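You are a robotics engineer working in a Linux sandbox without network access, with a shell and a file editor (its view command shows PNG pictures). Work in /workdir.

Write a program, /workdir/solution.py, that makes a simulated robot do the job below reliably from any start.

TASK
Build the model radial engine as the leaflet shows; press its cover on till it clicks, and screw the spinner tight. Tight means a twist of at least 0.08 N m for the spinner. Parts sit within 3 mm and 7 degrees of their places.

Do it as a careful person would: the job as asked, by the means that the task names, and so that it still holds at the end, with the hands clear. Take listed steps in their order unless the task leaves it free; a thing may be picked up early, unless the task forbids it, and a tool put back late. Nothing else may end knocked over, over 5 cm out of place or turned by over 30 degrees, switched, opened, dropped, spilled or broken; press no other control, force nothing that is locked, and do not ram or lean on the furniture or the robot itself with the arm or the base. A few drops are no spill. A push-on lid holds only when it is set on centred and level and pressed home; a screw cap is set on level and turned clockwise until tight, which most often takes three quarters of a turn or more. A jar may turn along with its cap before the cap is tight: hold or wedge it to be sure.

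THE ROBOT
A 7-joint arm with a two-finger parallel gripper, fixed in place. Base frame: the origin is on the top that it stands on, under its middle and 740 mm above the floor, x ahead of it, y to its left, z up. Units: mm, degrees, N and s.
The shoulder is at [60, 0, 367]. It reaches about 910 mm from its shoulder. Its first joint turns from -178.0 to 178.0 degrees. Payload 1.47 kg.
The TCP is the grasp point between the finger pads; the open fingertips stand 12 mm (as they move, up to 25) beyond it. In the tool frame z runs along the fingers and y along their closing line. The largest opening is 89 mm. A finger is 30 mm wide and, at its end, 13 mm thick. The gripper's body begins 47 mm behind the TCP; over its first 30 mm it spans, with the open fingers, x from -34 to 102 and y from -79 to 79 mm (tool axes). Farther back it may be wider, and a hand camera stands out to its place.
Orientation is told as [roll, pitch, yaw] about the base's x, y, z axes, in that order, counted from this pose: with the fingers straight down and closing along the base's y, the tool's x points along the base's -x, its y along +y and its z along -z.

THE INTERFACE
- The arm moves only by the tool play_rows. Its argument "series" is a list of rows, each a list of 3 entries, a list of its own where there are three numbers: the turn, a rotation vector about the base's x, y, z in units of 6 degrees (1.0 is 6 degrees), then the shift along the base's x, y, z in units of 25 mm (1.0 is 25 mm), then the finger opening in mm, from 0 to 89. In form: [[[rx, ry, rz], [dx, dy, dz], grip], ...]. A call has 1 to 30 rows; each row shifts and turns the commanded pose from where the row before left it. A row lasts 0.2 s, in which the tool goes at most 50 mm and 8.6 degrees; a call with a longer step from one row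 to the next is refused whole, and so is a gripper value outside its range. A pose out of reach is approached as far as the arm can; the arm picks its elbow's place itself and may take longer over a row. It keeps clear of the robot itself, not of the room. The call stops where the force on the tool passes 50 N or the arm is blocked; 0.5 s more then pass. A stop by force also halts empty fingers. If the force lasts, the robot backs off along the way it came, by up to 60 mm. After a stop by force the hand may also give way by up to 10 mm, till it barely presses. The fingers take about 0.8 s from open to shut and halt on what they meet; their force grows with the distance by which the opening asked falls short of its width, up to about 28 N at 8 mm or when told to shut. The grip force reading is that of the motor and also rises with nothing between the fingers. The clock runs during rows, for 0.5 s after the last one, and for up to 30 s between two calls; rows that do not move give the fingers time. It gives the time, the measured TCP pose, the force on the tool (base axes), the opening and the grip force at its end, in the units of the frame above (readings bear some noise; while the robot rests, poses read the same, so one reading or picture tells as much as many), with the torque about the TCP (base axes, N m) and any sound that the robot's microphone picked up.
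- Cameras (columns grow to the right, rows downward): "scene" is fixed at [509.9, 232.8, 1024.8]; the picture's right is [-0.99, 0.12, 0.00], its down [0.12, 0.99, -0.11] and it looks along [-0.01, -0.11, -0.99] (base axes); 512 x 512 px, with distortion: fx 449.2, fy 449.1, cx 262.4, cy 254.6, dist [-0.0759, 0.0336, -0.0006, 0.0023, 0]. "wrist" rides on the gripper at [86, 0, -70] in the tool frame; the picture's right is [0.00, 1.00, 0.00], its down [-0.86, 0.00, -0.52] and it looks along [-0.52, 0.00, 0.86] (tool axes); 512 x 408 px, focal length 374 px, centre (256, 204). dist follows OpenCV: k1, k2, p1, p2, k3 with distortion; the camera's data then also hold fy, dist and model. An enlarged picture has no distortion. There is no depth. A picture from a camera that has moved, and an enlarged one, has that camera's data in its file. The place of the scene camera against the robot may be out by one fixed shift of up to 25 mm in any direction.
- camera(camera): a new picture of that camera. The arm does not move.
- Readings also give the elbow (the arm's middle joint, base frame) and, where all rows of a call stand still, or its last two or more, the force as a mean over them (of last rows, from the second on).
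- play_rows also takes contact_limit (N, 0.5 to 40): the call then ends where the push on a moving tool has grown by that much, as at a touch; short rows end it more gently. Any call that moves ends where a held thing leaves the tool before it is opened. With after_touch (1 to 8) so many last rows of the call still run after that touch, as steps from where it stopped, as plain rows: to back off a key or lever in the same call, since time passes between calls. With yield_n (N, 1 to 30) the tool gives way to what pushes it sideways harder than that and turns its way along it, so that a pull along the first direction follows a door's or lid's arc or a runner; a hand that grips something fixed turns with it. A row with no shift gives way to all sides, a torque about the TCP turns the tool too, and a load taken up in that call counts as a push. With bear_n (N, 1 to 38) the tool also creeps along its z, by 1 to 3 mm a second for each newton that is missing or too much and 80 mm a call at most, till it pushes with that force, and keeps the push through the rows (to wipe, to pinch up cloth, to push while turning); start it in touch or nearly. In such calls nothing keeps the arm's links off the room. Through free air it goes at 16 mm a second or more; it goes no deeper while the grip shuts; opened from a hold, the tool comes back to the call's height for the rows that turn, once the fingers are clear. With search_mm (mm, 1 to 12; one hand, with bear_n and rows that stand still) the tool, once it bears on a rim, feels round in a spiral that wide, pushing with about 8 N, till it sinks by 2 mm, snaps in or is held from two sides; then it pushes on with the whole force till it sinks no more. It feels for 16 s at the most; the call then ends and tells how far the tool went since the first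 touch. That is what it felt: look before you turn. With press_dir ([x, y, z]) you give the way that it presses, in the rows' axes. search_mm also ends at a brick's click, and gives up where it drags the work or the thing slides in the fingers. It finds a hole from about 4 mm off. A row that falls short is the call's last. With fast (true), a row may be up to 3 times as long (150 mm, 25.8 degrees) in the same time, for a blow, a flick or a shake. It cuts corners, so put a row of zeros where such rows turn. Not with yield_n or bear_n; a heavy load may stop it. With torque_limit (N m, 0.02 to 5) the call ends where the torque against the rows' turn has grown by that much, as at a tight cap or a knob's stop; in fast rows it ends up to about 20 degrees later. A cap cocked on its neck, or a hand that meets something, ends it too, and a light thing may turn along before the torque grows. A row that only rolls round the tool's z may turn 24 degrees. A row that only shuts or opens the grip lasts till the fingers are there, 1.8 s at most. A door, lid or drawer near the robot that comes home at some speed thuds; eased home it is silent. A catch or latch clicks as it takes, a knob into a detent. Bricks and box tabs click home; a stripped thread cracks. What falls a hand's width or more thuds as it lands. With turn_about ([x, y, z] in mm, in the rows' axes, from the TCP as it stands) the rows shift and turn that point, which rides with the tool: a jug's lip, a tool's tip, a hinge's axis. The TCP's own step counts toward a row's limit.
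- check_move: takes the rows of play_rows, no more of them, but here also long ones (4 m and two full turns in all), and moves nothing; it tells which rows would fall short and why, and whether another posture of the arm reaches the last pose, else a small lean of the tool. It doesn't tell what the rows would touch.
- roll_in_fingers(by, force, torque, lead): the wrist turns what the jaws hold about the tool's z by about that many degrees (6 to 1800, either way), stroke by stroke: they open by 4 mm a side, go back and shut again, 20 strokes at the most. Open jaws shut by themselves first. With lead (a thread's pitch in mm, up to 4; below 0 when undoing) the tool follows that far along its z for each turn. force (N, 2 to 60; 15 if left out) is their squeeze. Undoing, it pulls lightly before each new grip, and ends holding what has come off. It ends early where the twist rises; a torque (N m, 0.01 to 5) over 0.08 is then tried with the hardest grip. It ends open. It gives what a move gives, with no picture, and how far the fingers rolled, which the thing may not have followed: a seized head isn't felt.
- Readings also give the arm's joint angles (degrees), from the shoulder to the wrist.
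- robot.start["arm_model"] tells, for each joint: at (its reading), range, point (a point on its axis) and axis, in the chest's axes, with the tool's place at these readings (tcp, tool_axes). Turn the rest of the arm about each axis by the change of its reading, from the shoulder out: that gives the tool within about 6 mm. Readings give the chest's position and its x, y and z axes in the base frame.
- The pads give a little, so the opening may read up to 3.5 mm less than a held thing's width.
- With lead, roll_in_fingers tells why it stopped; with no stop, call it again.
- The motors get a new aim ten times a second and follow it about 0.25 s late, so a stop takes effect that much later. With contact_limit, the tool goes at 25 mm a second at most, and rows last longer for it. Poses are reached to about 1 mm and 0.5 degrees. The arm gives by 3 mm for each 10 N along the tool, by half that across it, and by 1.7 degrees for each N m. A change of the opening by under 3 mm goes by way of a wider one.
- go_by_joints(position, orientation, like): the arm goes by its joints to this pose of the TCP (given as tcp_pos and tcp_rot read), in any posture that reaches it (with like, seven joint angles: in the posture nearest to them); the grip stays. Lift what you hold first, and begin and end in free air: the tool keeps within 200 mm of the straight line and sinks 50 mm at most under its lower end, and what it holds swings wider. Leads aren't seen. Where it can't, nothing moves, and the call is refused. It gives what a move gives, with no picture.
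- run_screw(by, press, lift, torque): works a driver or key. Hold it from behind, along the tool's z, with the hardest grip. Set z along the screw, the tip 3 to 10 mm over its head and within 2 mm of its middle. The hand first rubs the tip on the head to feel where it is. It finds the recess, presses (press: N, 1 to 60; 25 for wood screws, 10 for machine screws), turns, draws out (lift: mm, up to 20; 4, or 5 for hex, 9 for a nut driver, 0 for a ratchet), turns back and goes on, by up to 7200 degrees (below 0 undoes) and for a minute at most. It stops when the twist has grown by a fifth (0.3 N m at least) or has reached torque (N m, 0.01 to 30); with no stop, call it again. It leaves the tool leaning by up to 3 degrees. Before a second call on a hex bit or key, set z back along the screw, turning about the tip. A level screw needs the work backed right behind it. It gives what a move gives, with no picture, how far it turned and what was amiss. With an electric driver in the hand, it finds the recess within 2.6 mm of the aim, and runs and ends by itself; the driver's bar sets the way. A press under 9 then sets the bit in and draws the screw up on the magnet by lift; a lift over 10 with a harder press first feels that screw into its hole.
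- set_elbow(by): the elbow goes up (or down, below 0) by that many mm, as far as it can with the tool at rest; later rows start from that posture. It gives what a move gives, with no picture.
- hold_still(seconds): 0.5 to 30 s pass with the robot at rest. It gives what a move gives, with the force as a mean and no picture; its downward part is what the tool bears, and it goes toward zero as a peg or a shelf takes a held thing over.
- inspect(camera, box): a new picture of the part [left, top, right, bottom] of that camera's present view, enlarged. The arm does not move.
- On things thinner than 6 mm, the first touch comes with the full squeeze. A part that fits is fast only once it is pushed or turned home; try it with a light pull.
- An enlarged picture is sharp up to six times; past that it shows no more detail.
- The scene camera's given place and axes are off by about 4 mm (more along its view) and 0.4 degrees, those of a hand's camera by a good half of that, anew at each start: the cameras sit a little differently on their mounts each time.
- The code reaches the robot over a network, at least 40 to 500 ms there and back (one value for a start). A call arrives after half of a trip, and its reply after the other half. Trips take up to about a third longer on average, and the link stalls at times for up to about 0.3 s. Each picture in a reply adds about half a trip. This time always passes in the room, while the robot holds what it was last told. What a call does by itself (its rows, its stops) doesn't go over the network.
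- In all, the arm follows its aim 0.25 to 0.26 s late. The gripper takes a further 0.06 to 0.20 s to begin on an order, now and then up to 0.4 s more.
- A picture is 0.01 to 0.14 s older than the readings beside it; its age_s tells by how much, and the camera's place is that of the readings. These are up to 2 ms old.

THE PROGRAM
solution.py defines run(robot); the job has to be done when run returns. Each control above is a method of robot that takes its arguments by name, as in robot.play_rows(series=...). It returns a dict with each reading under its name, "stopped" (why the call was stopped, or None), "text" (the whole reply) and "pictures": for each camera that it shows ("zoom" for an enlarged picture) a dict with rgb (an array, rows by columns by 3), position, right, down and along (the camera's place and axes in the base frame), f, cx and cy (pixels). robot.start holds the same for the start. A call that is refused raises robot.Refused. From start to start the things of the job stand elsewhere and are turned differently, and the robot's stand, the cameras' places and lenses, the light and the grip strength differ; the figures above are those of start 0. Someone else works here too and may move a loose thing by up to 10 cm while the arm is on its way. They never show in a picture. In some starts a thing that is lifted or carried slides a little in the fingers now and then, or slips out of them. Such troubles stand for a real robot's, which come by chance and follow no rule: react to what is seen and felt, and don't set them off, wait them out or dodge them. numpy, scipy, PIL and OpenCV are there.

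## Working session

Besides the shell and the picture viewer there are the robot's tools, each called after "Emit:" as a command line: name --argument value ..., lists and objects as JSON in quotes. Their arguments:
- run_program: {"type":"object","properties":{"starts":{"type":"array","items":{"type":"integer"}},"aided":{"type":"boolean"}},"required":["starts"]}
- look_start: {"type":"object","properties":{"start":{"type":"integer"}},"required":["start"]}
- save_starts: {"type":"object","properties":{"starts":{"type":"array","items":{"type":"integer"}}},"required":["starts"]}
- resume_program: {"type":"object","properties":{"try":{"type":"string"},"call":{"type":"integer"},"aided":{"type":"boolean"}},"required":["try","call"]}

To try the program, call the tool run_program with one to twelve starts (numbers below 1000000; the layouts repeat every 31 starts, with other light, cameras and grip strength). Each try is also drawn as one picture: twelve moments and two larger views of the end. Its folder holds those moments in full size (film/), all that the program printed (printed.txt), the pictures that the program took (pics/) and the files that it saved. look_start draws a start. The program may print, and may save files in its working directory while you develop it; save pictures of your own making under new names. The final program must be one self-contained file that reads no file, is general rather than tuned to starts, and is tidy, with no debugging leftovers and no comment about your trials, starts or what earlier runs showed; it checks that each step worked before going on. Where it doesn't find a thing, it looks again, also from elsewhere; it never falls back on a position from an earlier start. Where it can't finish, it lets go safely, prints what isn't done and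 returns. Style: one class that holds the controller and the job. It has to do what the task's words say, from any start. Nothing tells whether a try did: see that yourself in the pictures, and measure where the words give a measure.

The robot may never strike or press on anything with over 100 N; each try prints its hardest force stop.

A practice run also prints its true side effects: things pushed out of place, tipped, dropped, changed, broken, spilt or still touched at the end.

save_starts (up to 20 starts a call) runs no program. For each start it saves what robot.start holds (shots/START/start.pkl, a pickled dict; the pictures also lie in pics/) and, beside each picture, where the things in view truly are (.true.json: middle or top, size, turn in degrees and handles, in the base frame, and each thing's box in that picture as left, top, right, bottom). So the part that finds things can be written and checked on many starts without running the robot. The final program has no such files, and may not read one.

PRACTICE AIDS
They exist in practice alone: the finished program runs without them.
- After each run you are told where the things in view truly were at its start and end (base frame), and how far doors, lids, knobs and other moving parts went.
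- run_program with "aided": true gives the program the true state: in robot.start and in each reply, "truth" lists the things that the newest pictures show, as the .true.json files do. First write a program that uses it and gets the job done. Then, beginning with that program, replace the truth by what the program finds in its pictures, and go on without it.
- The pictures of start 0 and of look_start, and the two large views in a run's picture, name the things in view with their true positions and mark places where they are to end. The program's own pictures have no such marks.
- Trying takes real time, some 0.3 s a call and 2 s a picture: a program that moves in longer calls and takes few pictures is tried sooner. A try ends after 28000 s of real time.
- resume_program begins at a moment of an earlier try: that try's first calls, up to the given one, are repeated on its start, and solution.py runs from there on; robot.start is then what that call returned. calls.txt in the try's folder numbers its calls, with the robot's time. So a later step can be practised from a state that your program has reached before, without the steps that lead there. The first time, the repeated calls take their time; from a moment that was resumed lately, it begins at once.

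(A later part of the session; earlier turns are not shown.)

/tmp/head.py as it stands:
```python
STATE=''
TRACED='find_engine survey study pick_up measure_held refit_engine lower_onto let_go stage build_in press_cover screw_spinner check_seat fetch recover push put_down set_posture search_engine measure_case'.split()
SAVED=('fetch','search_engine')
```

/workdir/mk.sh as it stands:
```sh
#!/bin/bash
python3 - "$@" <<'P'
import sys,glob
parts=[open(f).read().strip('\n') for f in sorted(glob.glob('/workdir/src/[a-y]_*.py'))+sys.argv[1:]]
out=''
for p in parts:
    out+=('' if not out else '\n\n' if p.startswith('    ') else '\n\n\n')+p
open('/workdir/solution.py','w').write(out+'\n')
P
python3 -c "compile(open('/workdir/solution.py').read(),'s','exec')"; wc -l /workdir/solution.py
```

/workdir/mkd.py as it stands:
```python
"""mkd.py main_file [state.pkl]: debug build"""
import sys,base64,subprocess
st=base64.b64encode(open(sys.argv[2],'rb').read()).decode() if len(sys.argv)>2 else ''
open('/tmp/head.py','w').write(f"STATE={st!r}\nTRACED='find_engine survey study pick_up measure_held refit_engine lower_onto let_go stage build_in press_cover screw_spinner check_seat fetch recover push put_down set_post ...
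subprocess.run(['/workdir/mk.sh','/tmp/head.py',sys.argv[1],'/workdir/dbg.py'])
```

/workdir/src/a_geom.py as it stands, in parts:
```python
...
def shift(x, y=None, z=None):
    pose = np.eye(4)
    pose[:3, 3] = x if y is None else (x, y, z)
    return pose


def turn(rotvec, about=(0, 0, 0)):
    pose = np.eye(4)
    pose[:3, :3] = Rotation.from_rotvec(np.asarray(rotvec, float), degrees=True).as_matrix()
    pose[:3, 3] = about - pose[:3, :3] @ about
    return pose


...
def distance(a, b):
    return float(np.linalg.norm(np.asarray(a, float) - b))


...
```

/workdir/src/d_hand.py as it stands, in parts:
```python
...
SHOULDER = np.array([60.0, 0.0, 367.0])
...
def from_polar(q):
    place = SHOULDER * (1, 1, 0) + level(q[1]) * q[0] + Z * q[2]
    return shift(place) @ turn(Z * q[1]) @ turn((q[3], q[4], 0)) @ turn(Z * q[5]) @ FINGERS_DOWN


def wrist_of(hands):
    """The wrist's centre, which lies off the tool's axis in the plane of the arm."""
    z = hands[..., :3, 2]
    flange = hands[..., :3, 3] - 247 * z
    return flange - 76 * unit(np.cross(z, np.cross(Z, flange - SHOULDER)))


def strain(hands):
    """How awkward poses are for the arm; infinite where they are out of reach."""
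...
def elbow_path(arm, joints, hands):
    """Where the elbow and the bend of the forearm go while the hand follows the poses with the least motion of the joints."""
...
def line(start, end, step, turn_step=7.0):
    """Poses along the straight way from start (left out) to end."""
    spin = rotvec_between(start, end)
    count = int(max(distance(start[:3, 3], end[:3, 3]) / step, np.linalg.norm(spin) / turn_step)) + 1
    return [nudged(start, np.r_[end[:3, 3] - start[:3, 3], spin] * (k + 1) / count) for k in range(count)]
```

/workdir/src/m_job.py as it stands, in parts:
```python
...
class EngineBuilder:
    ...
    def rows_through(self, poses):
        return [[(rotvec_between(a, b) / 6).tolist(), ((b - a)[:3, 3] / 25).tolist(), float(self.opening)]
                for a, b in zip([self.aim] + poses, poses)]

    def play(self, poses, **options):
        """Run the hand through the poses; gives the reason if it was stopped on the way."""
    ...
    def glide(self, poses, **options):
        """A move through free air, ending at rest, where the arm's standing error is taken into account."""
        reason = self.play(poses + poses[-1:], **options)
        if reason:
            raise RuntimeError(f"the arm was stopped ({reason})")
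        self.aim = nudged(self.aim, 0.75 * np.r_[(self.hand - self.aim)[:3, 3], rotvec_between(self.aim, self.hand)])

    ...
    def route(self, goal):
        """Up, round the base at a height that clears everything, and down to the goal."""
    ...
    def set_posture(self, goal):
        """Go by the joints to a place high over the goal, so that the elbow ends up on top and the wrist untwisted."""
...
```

```bash
cd /workdir && cat > main5.py <<'E'
def main(j):
    j.engine=j.mat=shift(520,70,10)@turn(Z*-90); j.leaflet=j.engine@shift(215,0,-10); j.opening=31
    def show(tag,t0): print(tag,round(j.reply['t']-t0,1),np.round(j.reply['joint angles']).astype(int),np.round(j.reply['elbow']).astype(int),round(j.hand[2,3]))
    for q,size in (([187,34,44,10,3,284],30),([187,34,44,10,3,284],3),([187,34,44,19,5,284],30),([187,34,44,10,12,284],30),([200,34,44,0,0,284],30),([200,34,44,0,0,180],30),([187,34,44,10,3,104],30)):
        hand=from_polar(q); hover=shift(Z*14)@hand@shift(-Z*120)
        j.set_posture(hover); j.glide(j.route(hover)); print(q,'stretch',round(distance(wrist_of(hover),SHOULDER)),round(distance(wrist_of(hand),SHOULDER)),round(float(strain(hover)),1)); show('hover',j.reply['t'])
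        way=line(j.aim,hand,5)
        print('  ',j.robot.check_move(series=j.rows_through(way))['text'][:200],elbow_path(j.arm,j.reply['joint angles'],way)[-2].round())
        for a in range(0,len(way),size):
            t=j.reply['t']; why=j.play(way[a:a+size],contact_limit=6); show(f'  in {why}',t)
        t=j.reply['t']; j.play(line(j.aim,hover,12)); show('  out',t)
E
python3 mkd.py main5.py
```

```text
1959 /workdir/solution.py
```

Emit:
run_program --starts '[14]'

```text
start 14: the program ran to its end; ended at 138 s after 57 calls; force stops 0; side effects: none; picture: runs/037_start14/film.png
truly, at the start (base frame, mm): exhaust ring middle [742.0, -53.0, 16.0], turned 180.0 degrees; finned cylinder middle [302.0, 18.0, 21.0], turned -117.0 degrees; finned cylinder middle [223.0, -19.0, 21.0], turned 89.0 degrees; finned cylinder middle [388.0, -41.0, 21.0], turned -10.0 degrees; finned cylinder middle [269.0, 199.0, 21.0], turned 9.0 degrees; finned cylinder middle [354.0, 113.0, 21.0], turned 117.0 degrees; finned cylinder middle [559.0, -19.0, 21.0], turned -170.0 degrees; finned cylinder middle [471.0, 219.0, 17.0], turned -69.0 degrees; ignition ring middle [711.0, 61.0, 16.0], turned -19.0 degrees; large gear middle [708.0, 237.0, 5.0], turned -30.0 degrees; small gear middle [614.0, 218.0, 5.0], turned 122.0 degrees; small gear middle [572.0, 148.0, 15.0], turned -3.0 degrees; small gear middle [428.0, 216.0, 5.0], turned 132.0 degrees; gear housing middle [720.0, 163.0, 22.0], turned 180.0 degrees; propeller middle [330.0, -87.0, 16.0], turned 180.0 degrees; hub plate middle [526.0, -65.0, 19.0], turned 180.0 degrees
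truly, at the end (base frame, mm): exhaust ring middle [742.0, -53.0, 16.0], turned 180.0 degrees; finned cylinder middle [302.0, 18.0, 21.0], turned -117.0 degrees; finned cylinder middle [223.0, -19.0, 21.0], turned 89.0 degrees; finned cylinder middle [388.0, -41.0, 21.0], turned -10.0 degrees; finned cylinder middle [269.0, 199.0, 21.0], turned 9.0 degrees; finned cylinder middle [354.0, 113.0, 21.0], turned 117.0 degrees; finned cylinder middle [559.0, -19.0, 21.0], turned -170.0 degrees; finned cylinder middle [471.0, 219.0, 17.0], turned -69.0 degrees; ignition ring middle [711.0, 61.0, 16.0], turned -19.0 degrees; large gear middle [708.0, 237.0, 5.0], turned -30.0 degrees; small gear middle [614.0, 218.0, 5.0], turned 122.0 degrees; small gear middle [572.0, 148.0, 15.0], turned -3.0 degrees; small gear middle [428.0, 216.0, 5.0], turned 132.0 degrees; gear housing middle [720.0, 163.0, 22.0], turned 180.0 degrees; propeller middle [330.0, -87.0, 16.0], turned 180.0 degrees; hub plate middle [526.0, -65.0, 19.0], turned 180.0 degrees
  177    4   49 -121] [-73 -73 622] 177
   every row is in reach [122.  95. 642.]
  in None 7.3 [ 103  -49 -118  169  -95   38  -59] [ 157 -219  539] 44
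  out 3.0 [ 65 -64 -63 174 -49  66 -83] [  -3 -252  514] 176
[187, 34, 44, 10, 3, 284] stretch 152 148 2.8
hover 0.0 [  26  -41   -9  177    4   49 -121] [-73 -78 623] 177
   every row is in reach [121.  95. 642.]
  in None 1.5 [  27  -37  -10  178    4   44 -122] [-58 -71 631] 162
  in None 1.2 [  29  -33  -10  180    5   39 -122] [-39 -64 643] 147
  in None 1.3 [  30  -29  -11  180    6   34 -123] [-13 -58 649] 133
  in None 1.2 [  33  -23  -13  180    9   27 -125] [ 12 -46 660] 118
  in None 2.7 [ 79 -50 -89 175 -71  47 -75] [  71 -229  558] 103
  in None 1.2 [ 85 -47 -96 174 -76  43 -72] [  92 -224  566] 88
  in None 1.3 [  91  -46 -103  173  -82   41  -68] [ 114 -218  559] 74
  in None 1.2 [  98  -47 -111  171  -89   40  -63] [ 136 -218  552] 59
  in None 1.3 [ 103  -50 -118  169  -95   40  -59] [ 156 -222  537] 44
  out 3.0 [ 66 -64 -63 174 -50  66 -83] [   0 -252  514] 176
[187, 34, 44, 19, 5, 284] stretch 183 166 2.8
hover 0.0 [  23  -30  -16  172    9   50 -135] [-29 -53 649] 172
   every row is in reach [146.  70. 643.]
  in None 7.5 [  99  -53 -121  167  -84   38  -75] [ 146 -240  525] 44
  out 3.0 [ 66 -62 -73 168 -46  66 -93] [   2 -251  519] 171
[187, 34, 44, 10, 12, 284] stretch 207 181 0.7
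hover 0.0 [  30  -24   -8  167    5   51 -119] [  1 -44 656] 172
   every row is in reach [145.  64. 645.]
  in None 6.3 [  37   11   -1  169   43   16 -146] [144  65 643] 43
  out 3.2 [  30  -25   -9  167    4   51 -119] [ -4 -48 655] 174
[200, 34, 44, 0, 0, 284] stretch 137 145 inf
hover 0.0 [  35  -46   -2  180   -2   46 -103] [ -80 -103  611] 177
   every row is in reach [155.  64. 642.]
  in None 7.3 [ 112  -45 -113  170 -103   42  -41] [ 188 -188  555] 46
  out 3.0 [ 74 -65 -55 176 -54  67 -68] [  31 -257  517] 181
[200, 34, 44, 0, 0, 180] stretch 137 145 inf
hover 0.0 [ 34 -46   0 180   0  46   0] [-87 -97 610] 178
   every row is in reach [155.  64. 642.]
  in None 7.3 [ 114  -44 -115  169 -103   40   64] [ 192 -179  561] 43
  out 3.1 [ 73 -63 -55 176 -54  65  36] [  34 -249  527] 177
[187, 34, 44, 10, 3, 104] stretch 152 148 2.7
hover 0.0 [ 24 -41  -7 178   5  49  57] [-78 -69 622] 176
   every row is in reach [125.  92. 643.]
  in None 7.4 [ 104  -48 -118  169  -95   38  122] [ 164 -217  544] 44
  out 3.0 [ 66 -64 -63 174 -50  66  98] [  -1 -252  514] 176
built 0 robot t 138.0 real 126 calls 57
```

```bash
cd /workdir && ls && wc -l src/*.py
```

```text
an.py
base.py
cal0.py
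dbg.py
dbg1.py
dev.py
e1.py
e2.py
ed.py
ik.py
lg.sh
m1.py
m2.py
main1.py
main2.py
main3.py
main4.py
main5.py
main6.py
mk.sh
mkd.py
p.py
p2.py
pics
runs
shots
solution.py
src
start0
t1.py
t10.py
t11.py
t12.py
t13.py
t2.py
t3.py
t4.py
t5.py
t6.py
t7.py
t8.py
t9.py
tile.py
   156 src/a_geom.py
    95 src/b_kit.py
   225 src/c_vision.py
   162 src/d_hand.py
   263 src/e_find.py
   273 src/f_grasp.py
   635 src/m_job.py
  1809 total
```

```bash
cd /workdir && cat src/a_geom.py src/b_kit.py
```

```text
import functools
import itertools
import re
from types import SimpleNamespace as Record

import cv2
import numpy as np
from scipy import ndimage
from scipy.spatial import ConvexHull, cKDTree
from scipy.spatial.transform import Rotation

# ---------------------------------------------------------------- poses (4 x 4; mm, degrees)

X, Y, Z = np.eye(3)


def unit(v):
    v = np.asarray(v, float)
    return v / np.maximum(np.linalg.norm(v, axis=-1, keepdims=True), 1e-12)


def shift(x, y=None, z=None):
    pose = np.eye(4)
    pose[:3, 3] = x if y is None else (x, y, z)
    return pose


def turn(rotvec, about=(0, 0, 0)):
    pose = np.eye(4)
    pose[:3, :3] = Rotation.from_rotvec(np.asarray(rotvec, float), degrees=True).as_matrix()
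    pose[:3, 3] = about - pose[:3, :3] @ about
    return pose


def inverse(pose):
    out = np.eye(4)
    out[:3, :3] = pose[:3, :3].T
    out[:3, 3] = -pose[:3, :3].T @ pose[:3, 3]
    return out


def apply(pose, points):
    return np.asarray(points, float) @ pose[:3, :3].T + pose[:3, 3]


def rotvec_between(a, b):
    """The turn, about the base axes, that takes pose a to pose b."""
    return Rotation.from_matrix(b[:3, :3] @ a[:3, :3].T).as_rotvec(degrees=True)


def swing(a, b):
    """The least turn that takes direction a to direction b."""
    axis = np.cross(a, b)
    return unit(axis) * np.degrees(np.arctan2(np.linalg.norm(axis), np.dot(a, b)))


def angle(a, b):
    return float(np.degrees(np.arccos(np.clip(np.dot(unit(a), unit(b)), -1, 1))))


def wrap(degrees, period=360.0):
    return (degrees + period / 2) % period - period / 2


def heading(v):
    return float(np.degrees(np.arctan2(v[1], v[0])))


def level(degrees):
    return np.array([np.cos(np.radians(degrees)), np.sin(np.radians(degrees)), 0.0])


def distance(a, b):
    return float(np.linalg.norm(np.asarray(a, float) - b))


# ---------------------------------------------------------------- shapes


def convex(points):
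    """A convex solid as (corners, outward triangles)."""
    points = np.asarray(points, float)
    hull = ConvexHull(points)
    faces = hull.simplices.copy()
    a, b, c = points[faces].transpose(1, 0, 2)
    inward = np.sum(np.cross(b - a, c - a) * hull.equations[:, :3], axis=1) < 0
    faces[inward] = faces[inward, ::-1]
    return points, faces


def block(xs, ys, zs, bevel=0.0):
    corners = np.array(list(itertools.product(xs, ys, zs)), float)
    if not bevel:
        return convex(corners)
    inward = np.sign(corners.mean(0) - corners) * bevel
    return convex(np.vstack([corners + inward * (1 - axis) for axis in np.eye(3)]))


def loft(sections):
    """A solid through a closed run of closed sections that have the same number of corners."""
    sections = np.asarray(sections, float)
    rings, sides = sections.shape[:2]
    i, k = np.meshgrid(np.arange(rings), np.arange(sides), indexing="ij")
    a, b, c, d = (((i + di) % rings * sides + (k + dk) % sides).ravel()
                  for di, dk in ((0, 0), (0, 1), (1, 1), (1, 0)))
    return sections.reshape(-1, 3), np.vstack([np.c_[a, b, c], np.c_[a, c, d]])


def lathe(profile, sides=48):
    """A solid turned about z; its profile of (radius, z) runs up the outside and down the inside."""
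    ring = np.array([level(360 * k / sides) for k in range(sides)])
    return loft([ring * max(r, 1e-3) + Z * z for r, z in profile])


def rod(start, end, radius, sides=16):
    start, end = np.asarray(start, float), np.asarray(end, float)
    ring = apply(turn(swing(Z, unit(end - start))), [level(360 * k / sides) * radius for k in range(sides)])
    return convex(np.vstack([ring + start, ring + end]))


def moved(pose, solid):
    return apply(pose, solid[0]), solid[1]


def shape(solids, spacing=2.0, crease=28.0):
    """Triangles of the solids, and sample points on their edges with the two faces' normals."""
    triangles, points, tangents, normals = [], [], [], []
    for corners, faces in solids:
        tri = corners[faces]
        cross = np.cross(tri[:, 1] - tri[:, 0], tri[:, 2] - tri[:, 0])
        triangles.append(tri[np.linalg.norm(cross, axis=1) > 0.02])
        ends = np.sort(np.vstack([faces[:, [0, 1]], faces[:, [1, 2]], faces[:, [2, 0]]]), axis=1)
        order = np.lexsort(ends.T)
        pairs = unit(cross)[order % len(faces)].reshape(-1, 2, 3)
        for (a, b), pair in zip(corners[ends[order][::2]], pairs):
            length = distance(a, b)
            if length > 0.2 and pair[0] @ pair[1] < 0.9999:
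                n = int(length / spacing + 0.83) or 1
                points += [a + (b - a) * (k + 0.5) / n for k in range(n)]
                tangents += [(b - a) / length] * n
                normals += [pair] * n
    normals = np.array(normals)
    sharp = np.sum(normals[:, 0] * normals[:, 1], axis=1) < np.cos(np.radians(crease))
    return Record(triangles=np.vstack(triangles), points=np.array(points), tangents=np.array(tangents),
                  normals=normals, sharp=sharp)


def joined(placed):
    """One shape out of several (pose, shape) pairs."""
    return Record(triangles=np.vstack([apply(pose, m.triangles) for pose, m in placed]),
                  points=np.vstack([apply(pose, m.points) for pose, m in placed]),
                  tangents=np.vstack([m.tangents @ pose[:3, :3].T for pose, m in placed]),
                  normals=np.vstack([m.normals @ pose[:3, :3].T for pose, m in placed]),
                  sharp=np.concatenate([m.sharp for _, m in placed]))


# ---------------------------------------------------------------- the kit
# The engine's frame lies on the mat under the shaft; its x points through the slot that faces the leaflet.

MAT_TOP = 10.0
MAT_X, MAT_Y = (-134.7, 176.2), (-298.0, 298.3)
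PLINTH_TOP, SLOT_FLOOR, CASE_TOP, SHAFT_TOP = 16.0, 34.0, 56.0, 116.0
COVER_TOP, PIN_TOP, PIN_CIRCLE = 65.5, 77.9, 17.6
ORDER = (["exhaust ring"] + ["cylinder"] * 7 + ["cover", "ignition ring"] + ["small gear"] * 3
         + ["large gear", "housing", "propeller", "hub plate", "spinner"])
SEAT_HEIGHT = {"exhaust ring": PLINTH_TOP, "cylinder": 35.1, "cover": CASE_TOP, "ignition ring": 58.1, "small gear": COVER_TOP,
               "large gear": COVER_TOP, "housing": COVER_TOP, "propeller": 88.7, "hub plate": 99.6, "spinner": 103.7}
REVERSIBLE = ("exhaust ring", "propeller", "hub plate", "large gear", "small gear")
ENTRY_HEIGHT = {"exhaust ring": CASE_TOP, "cylinder": CASE_TOP, "ignition ring": COVER_TOP, "small gear": PIN_TOP}


def crankcase_solids():
    slope = np.tan(np.pi / 7)
    sevenths = [turn(Z * 360 * k / 7) for k in range(7)]
    core = ((23.0, SLOT_FLOOR), (23.0, CASE_TOP - 1.3), (21.85, CASE_TOP))
    posts = [convex([(x, side * y, z) for z, b in ((SLOT_FLOOR, 0), (CASE_TOP - 1.25, 0), (CASE_TOP - 0.25, 1.2))
                     for x, y in ((27 + b, 6.4 + b), (33, 6.4 + b), (33, 33 * slope), (27 + b, (27 + b) * slope))])
             for side in (1, -1)]
    return [block((-54.6, 54.6), (-54.6, 54.6), (6.5, PLINTH_TOP)),
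            lathe([(0, PLINTH_TOP), (36.6, PLINTH_TOP), (36.6, SLOT_FLOOR), (0, SLOT_FLOOR)]),
            convex([apply(t, (r, r * slope, z)) for t in sevenths for r, z in core]),
            lathe([(0, CASE_TOP), (4, CASE_TOP), (4, SHAFT_TOP - 1), (3, SHAFT_TOP), (0, SHAFT_TOP)], 24),
            *[moved(t, post) for t in sevenths for post in posts]]


def cylinder_solids():
    """Its x runs from the T-shaped foot to the rocker boxes, which are on top."""
    foot = convex([(x, side * (9 - b), z) for x in (-27, -23.8) for side in (1, -1) for z, b in ((0, 1), (1, 0), (19.2, 0))])
    solids = [foot, block((-23.8, -16.8), (-6, 6), (3.8, 15.7)), block((-16.8, -14.5), (-10.95, 10.95), (0, 19.3)),
              rod((-14.5, 0, 10), (9.7, 0, 10), 9.95, 24), rod((9.7, 0, 10), (18.6, 0, 10), 9.95, 24)]
    for side in (1, -1):
        solids += [block((19.8, 27.4), (side * 2.0, side * 9.5), (10.2, 21.2), 1.0),
                   rod((-14.5, side * 4.0, 20.2), (19.8, side * 6.2, 20.2), 0.7, 6)]
    return solids


def propeller_solids():
    stations = [(11, 0.01, 0), (11, 5.9, -0.3), (30, 9.2, 2.9), (62, 11.2, 2.5), (92, 7.2, 1.1), (100, 3, 0.5), (100, 0.01, 0)]
    blade = loft([[(x, w, 5.8 + rise), (x, 0, 5.8 + w / 9), (x, -w, 5.8 - rise), (x, 0, 5.8 - w / 9)] for x, w, rise in stations])
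    return [tube(4.4, 11.95, 10.9), blade, moved(turn(Z * 180), blade)]


def tube(bore, radius, height, sides=48):
    return lathe([(bore, 0), (radius, 0), (radius, height), (bore, height)], sides)


def gear(bore, radius):
    """Its faces show the teeth's mean radius, its flanks their tips."""
    return lathe([(bore, 0), (radius, 0), (radius + 0.7, 1.6), (radius + 0.7, 8.4), (radius, 10), (bore, 10)], 36)


def kit_part(name, solids, period, cue, match, tilt, rests=(), crease=28.0, raised=0.0):
    """period: the turn about z after which the part looks the same (0 for a round one); cue: how it shows; match: the least
    that its edges match a picture of it; tilt: how far it may lean on the mat's edge; rests: turns to its other ways of lying; raised: it lies on rails."""
    corners = np.vstack([solid[0] for solid in solids])
    radius = np.linalg.norm(corners[:, :2], axis=1).max()
    spacing = np.clip(radius / 18, 1.0, 2.0)
    middle, foot = Z * corners[:, 2].max() / 2, np.abs(corners[corners[:, 2] < 0.5, 1]).max()
    model = shape(solids, spacing, crease)
    return Record(name=name, period=period, cue=cue, match=match, tilt=tilt, raised=raised, radius=radius, middle=middle,
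                  cell=np.clip(radius / 25, 0.7, 1.2),
                  topple=0.6 * np.degrees(np.arctan2(foot, middle[2])), rests=[np.eye(4)] + [turn(rest) for rest in rests],
                  turns=np.array([turn(Z * yaw) for yaw in range(0, 360, period or 15)]),
                  model=model, rough=shape(solids, 2 * spacing, crease), grasps=grasps_of(name, model))


def build_kit():
    exhaust = [tube(37.7, 45.85, 11.7, 64)] + [block((s * 44, s * 67.8), (-6, 6), (0, 12), 1.0) for s in (1, -1)]
    ignition = [lathe([(30.5, 0), (38, 0), (38, 8.2), (33.6, 8.2), (33.6, 1.1), (30.5, 1.1)], 64)]
    ignition += [block((s * 37.3, s * 53.7), (-6.2, 6.2), (0, 11.6), 0.6) for s in (1, -1)]
    cover = [lathe([(4.4, 0), (35.5, 0), (35.5, 2.1), (29.85, 2.1), (29.85, 9.5), (4.4, 9.5)], 64)]
    pin = lathe([(0, 9.5), (2.55, 9.5), (2.55, 21.1), (1.8, 21.9), (0, 21.9)], 16)
    cover += [moved(shift(level(120 * k) * PIN_CIRCLE), pin) for k in range(3)]
    housing = lathe([(4.35, 0), (29.4, 0), (29.4, 13.8), (26.5, 17.7), (22.6, 19.7), (13, 22), (4.35, 23.2)], 64)
    spinner = lathe([(0, 0), (12.85, 0), (13.1, 13.2), (10, 21.6), (4.2, 27), (0, 27.1)])
    parts = [kit_part("exhaust ring", exhaust, 180, "warm", 0.3, 12), kit_part("ignition ring", ignition, 180, "warm", 0.3, 16),
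             kit_part("propeller", propeller_solids(), 180, "warm", 0.4, 8), kit_part("housing", [housing], 0, "blue", 0.25, 20, crease=40),
             kit_part("spinner", [spinner], 0, "red", 0.3, 40, [Y * 90], crease=60), kit_part("cover", cover, 120, "pale", 0.3, 16),
             kit_part("cylinder", cylinder_solids(), 360, "busy", 0.22, 36, [X * 90, X * -90]),
             kit_part("hub plate", [tube(4.6, 12.9, 4.1)], 0, "solid", 0.4, 24, raised=7.0),
             kit_part("large gear", [gear(4.4, 9.15)], 0, "solid", 0.3, 60, [Y * 90]),
             kit_part("small gear", [gear(2.86, 6.76)], 0, "busy", 0.3, 60, [Y * 90])]
    return {part.name: part for part in parts}


MAT = shape([block(MAT_X, MAT_Y, (-MAT_TOP, 0))], 5.0)
FRAME = shape([block((-62, 62), (-62, 62), (0, 6.5))], 5.0)
RAILS = shape([block((127, 143), (-4, 16), (0, 6.8))], 5.0)
WALL_X, LEAFLET_HALF, LEAFLET_TOP = 485.0, 214.0, 240.0
WALL = shape([block((WALL_X - 15, 1500), (-1000, 1000), (0, 1500))], 500.0)
LEAFLET = shape([block((x, x + 6), (-LEAFLET_HALF, LEAFLET_HALF), (0, x + 8)) for x in np.arange(0, LEAFLET_TOP, 6)], 50.0)
```

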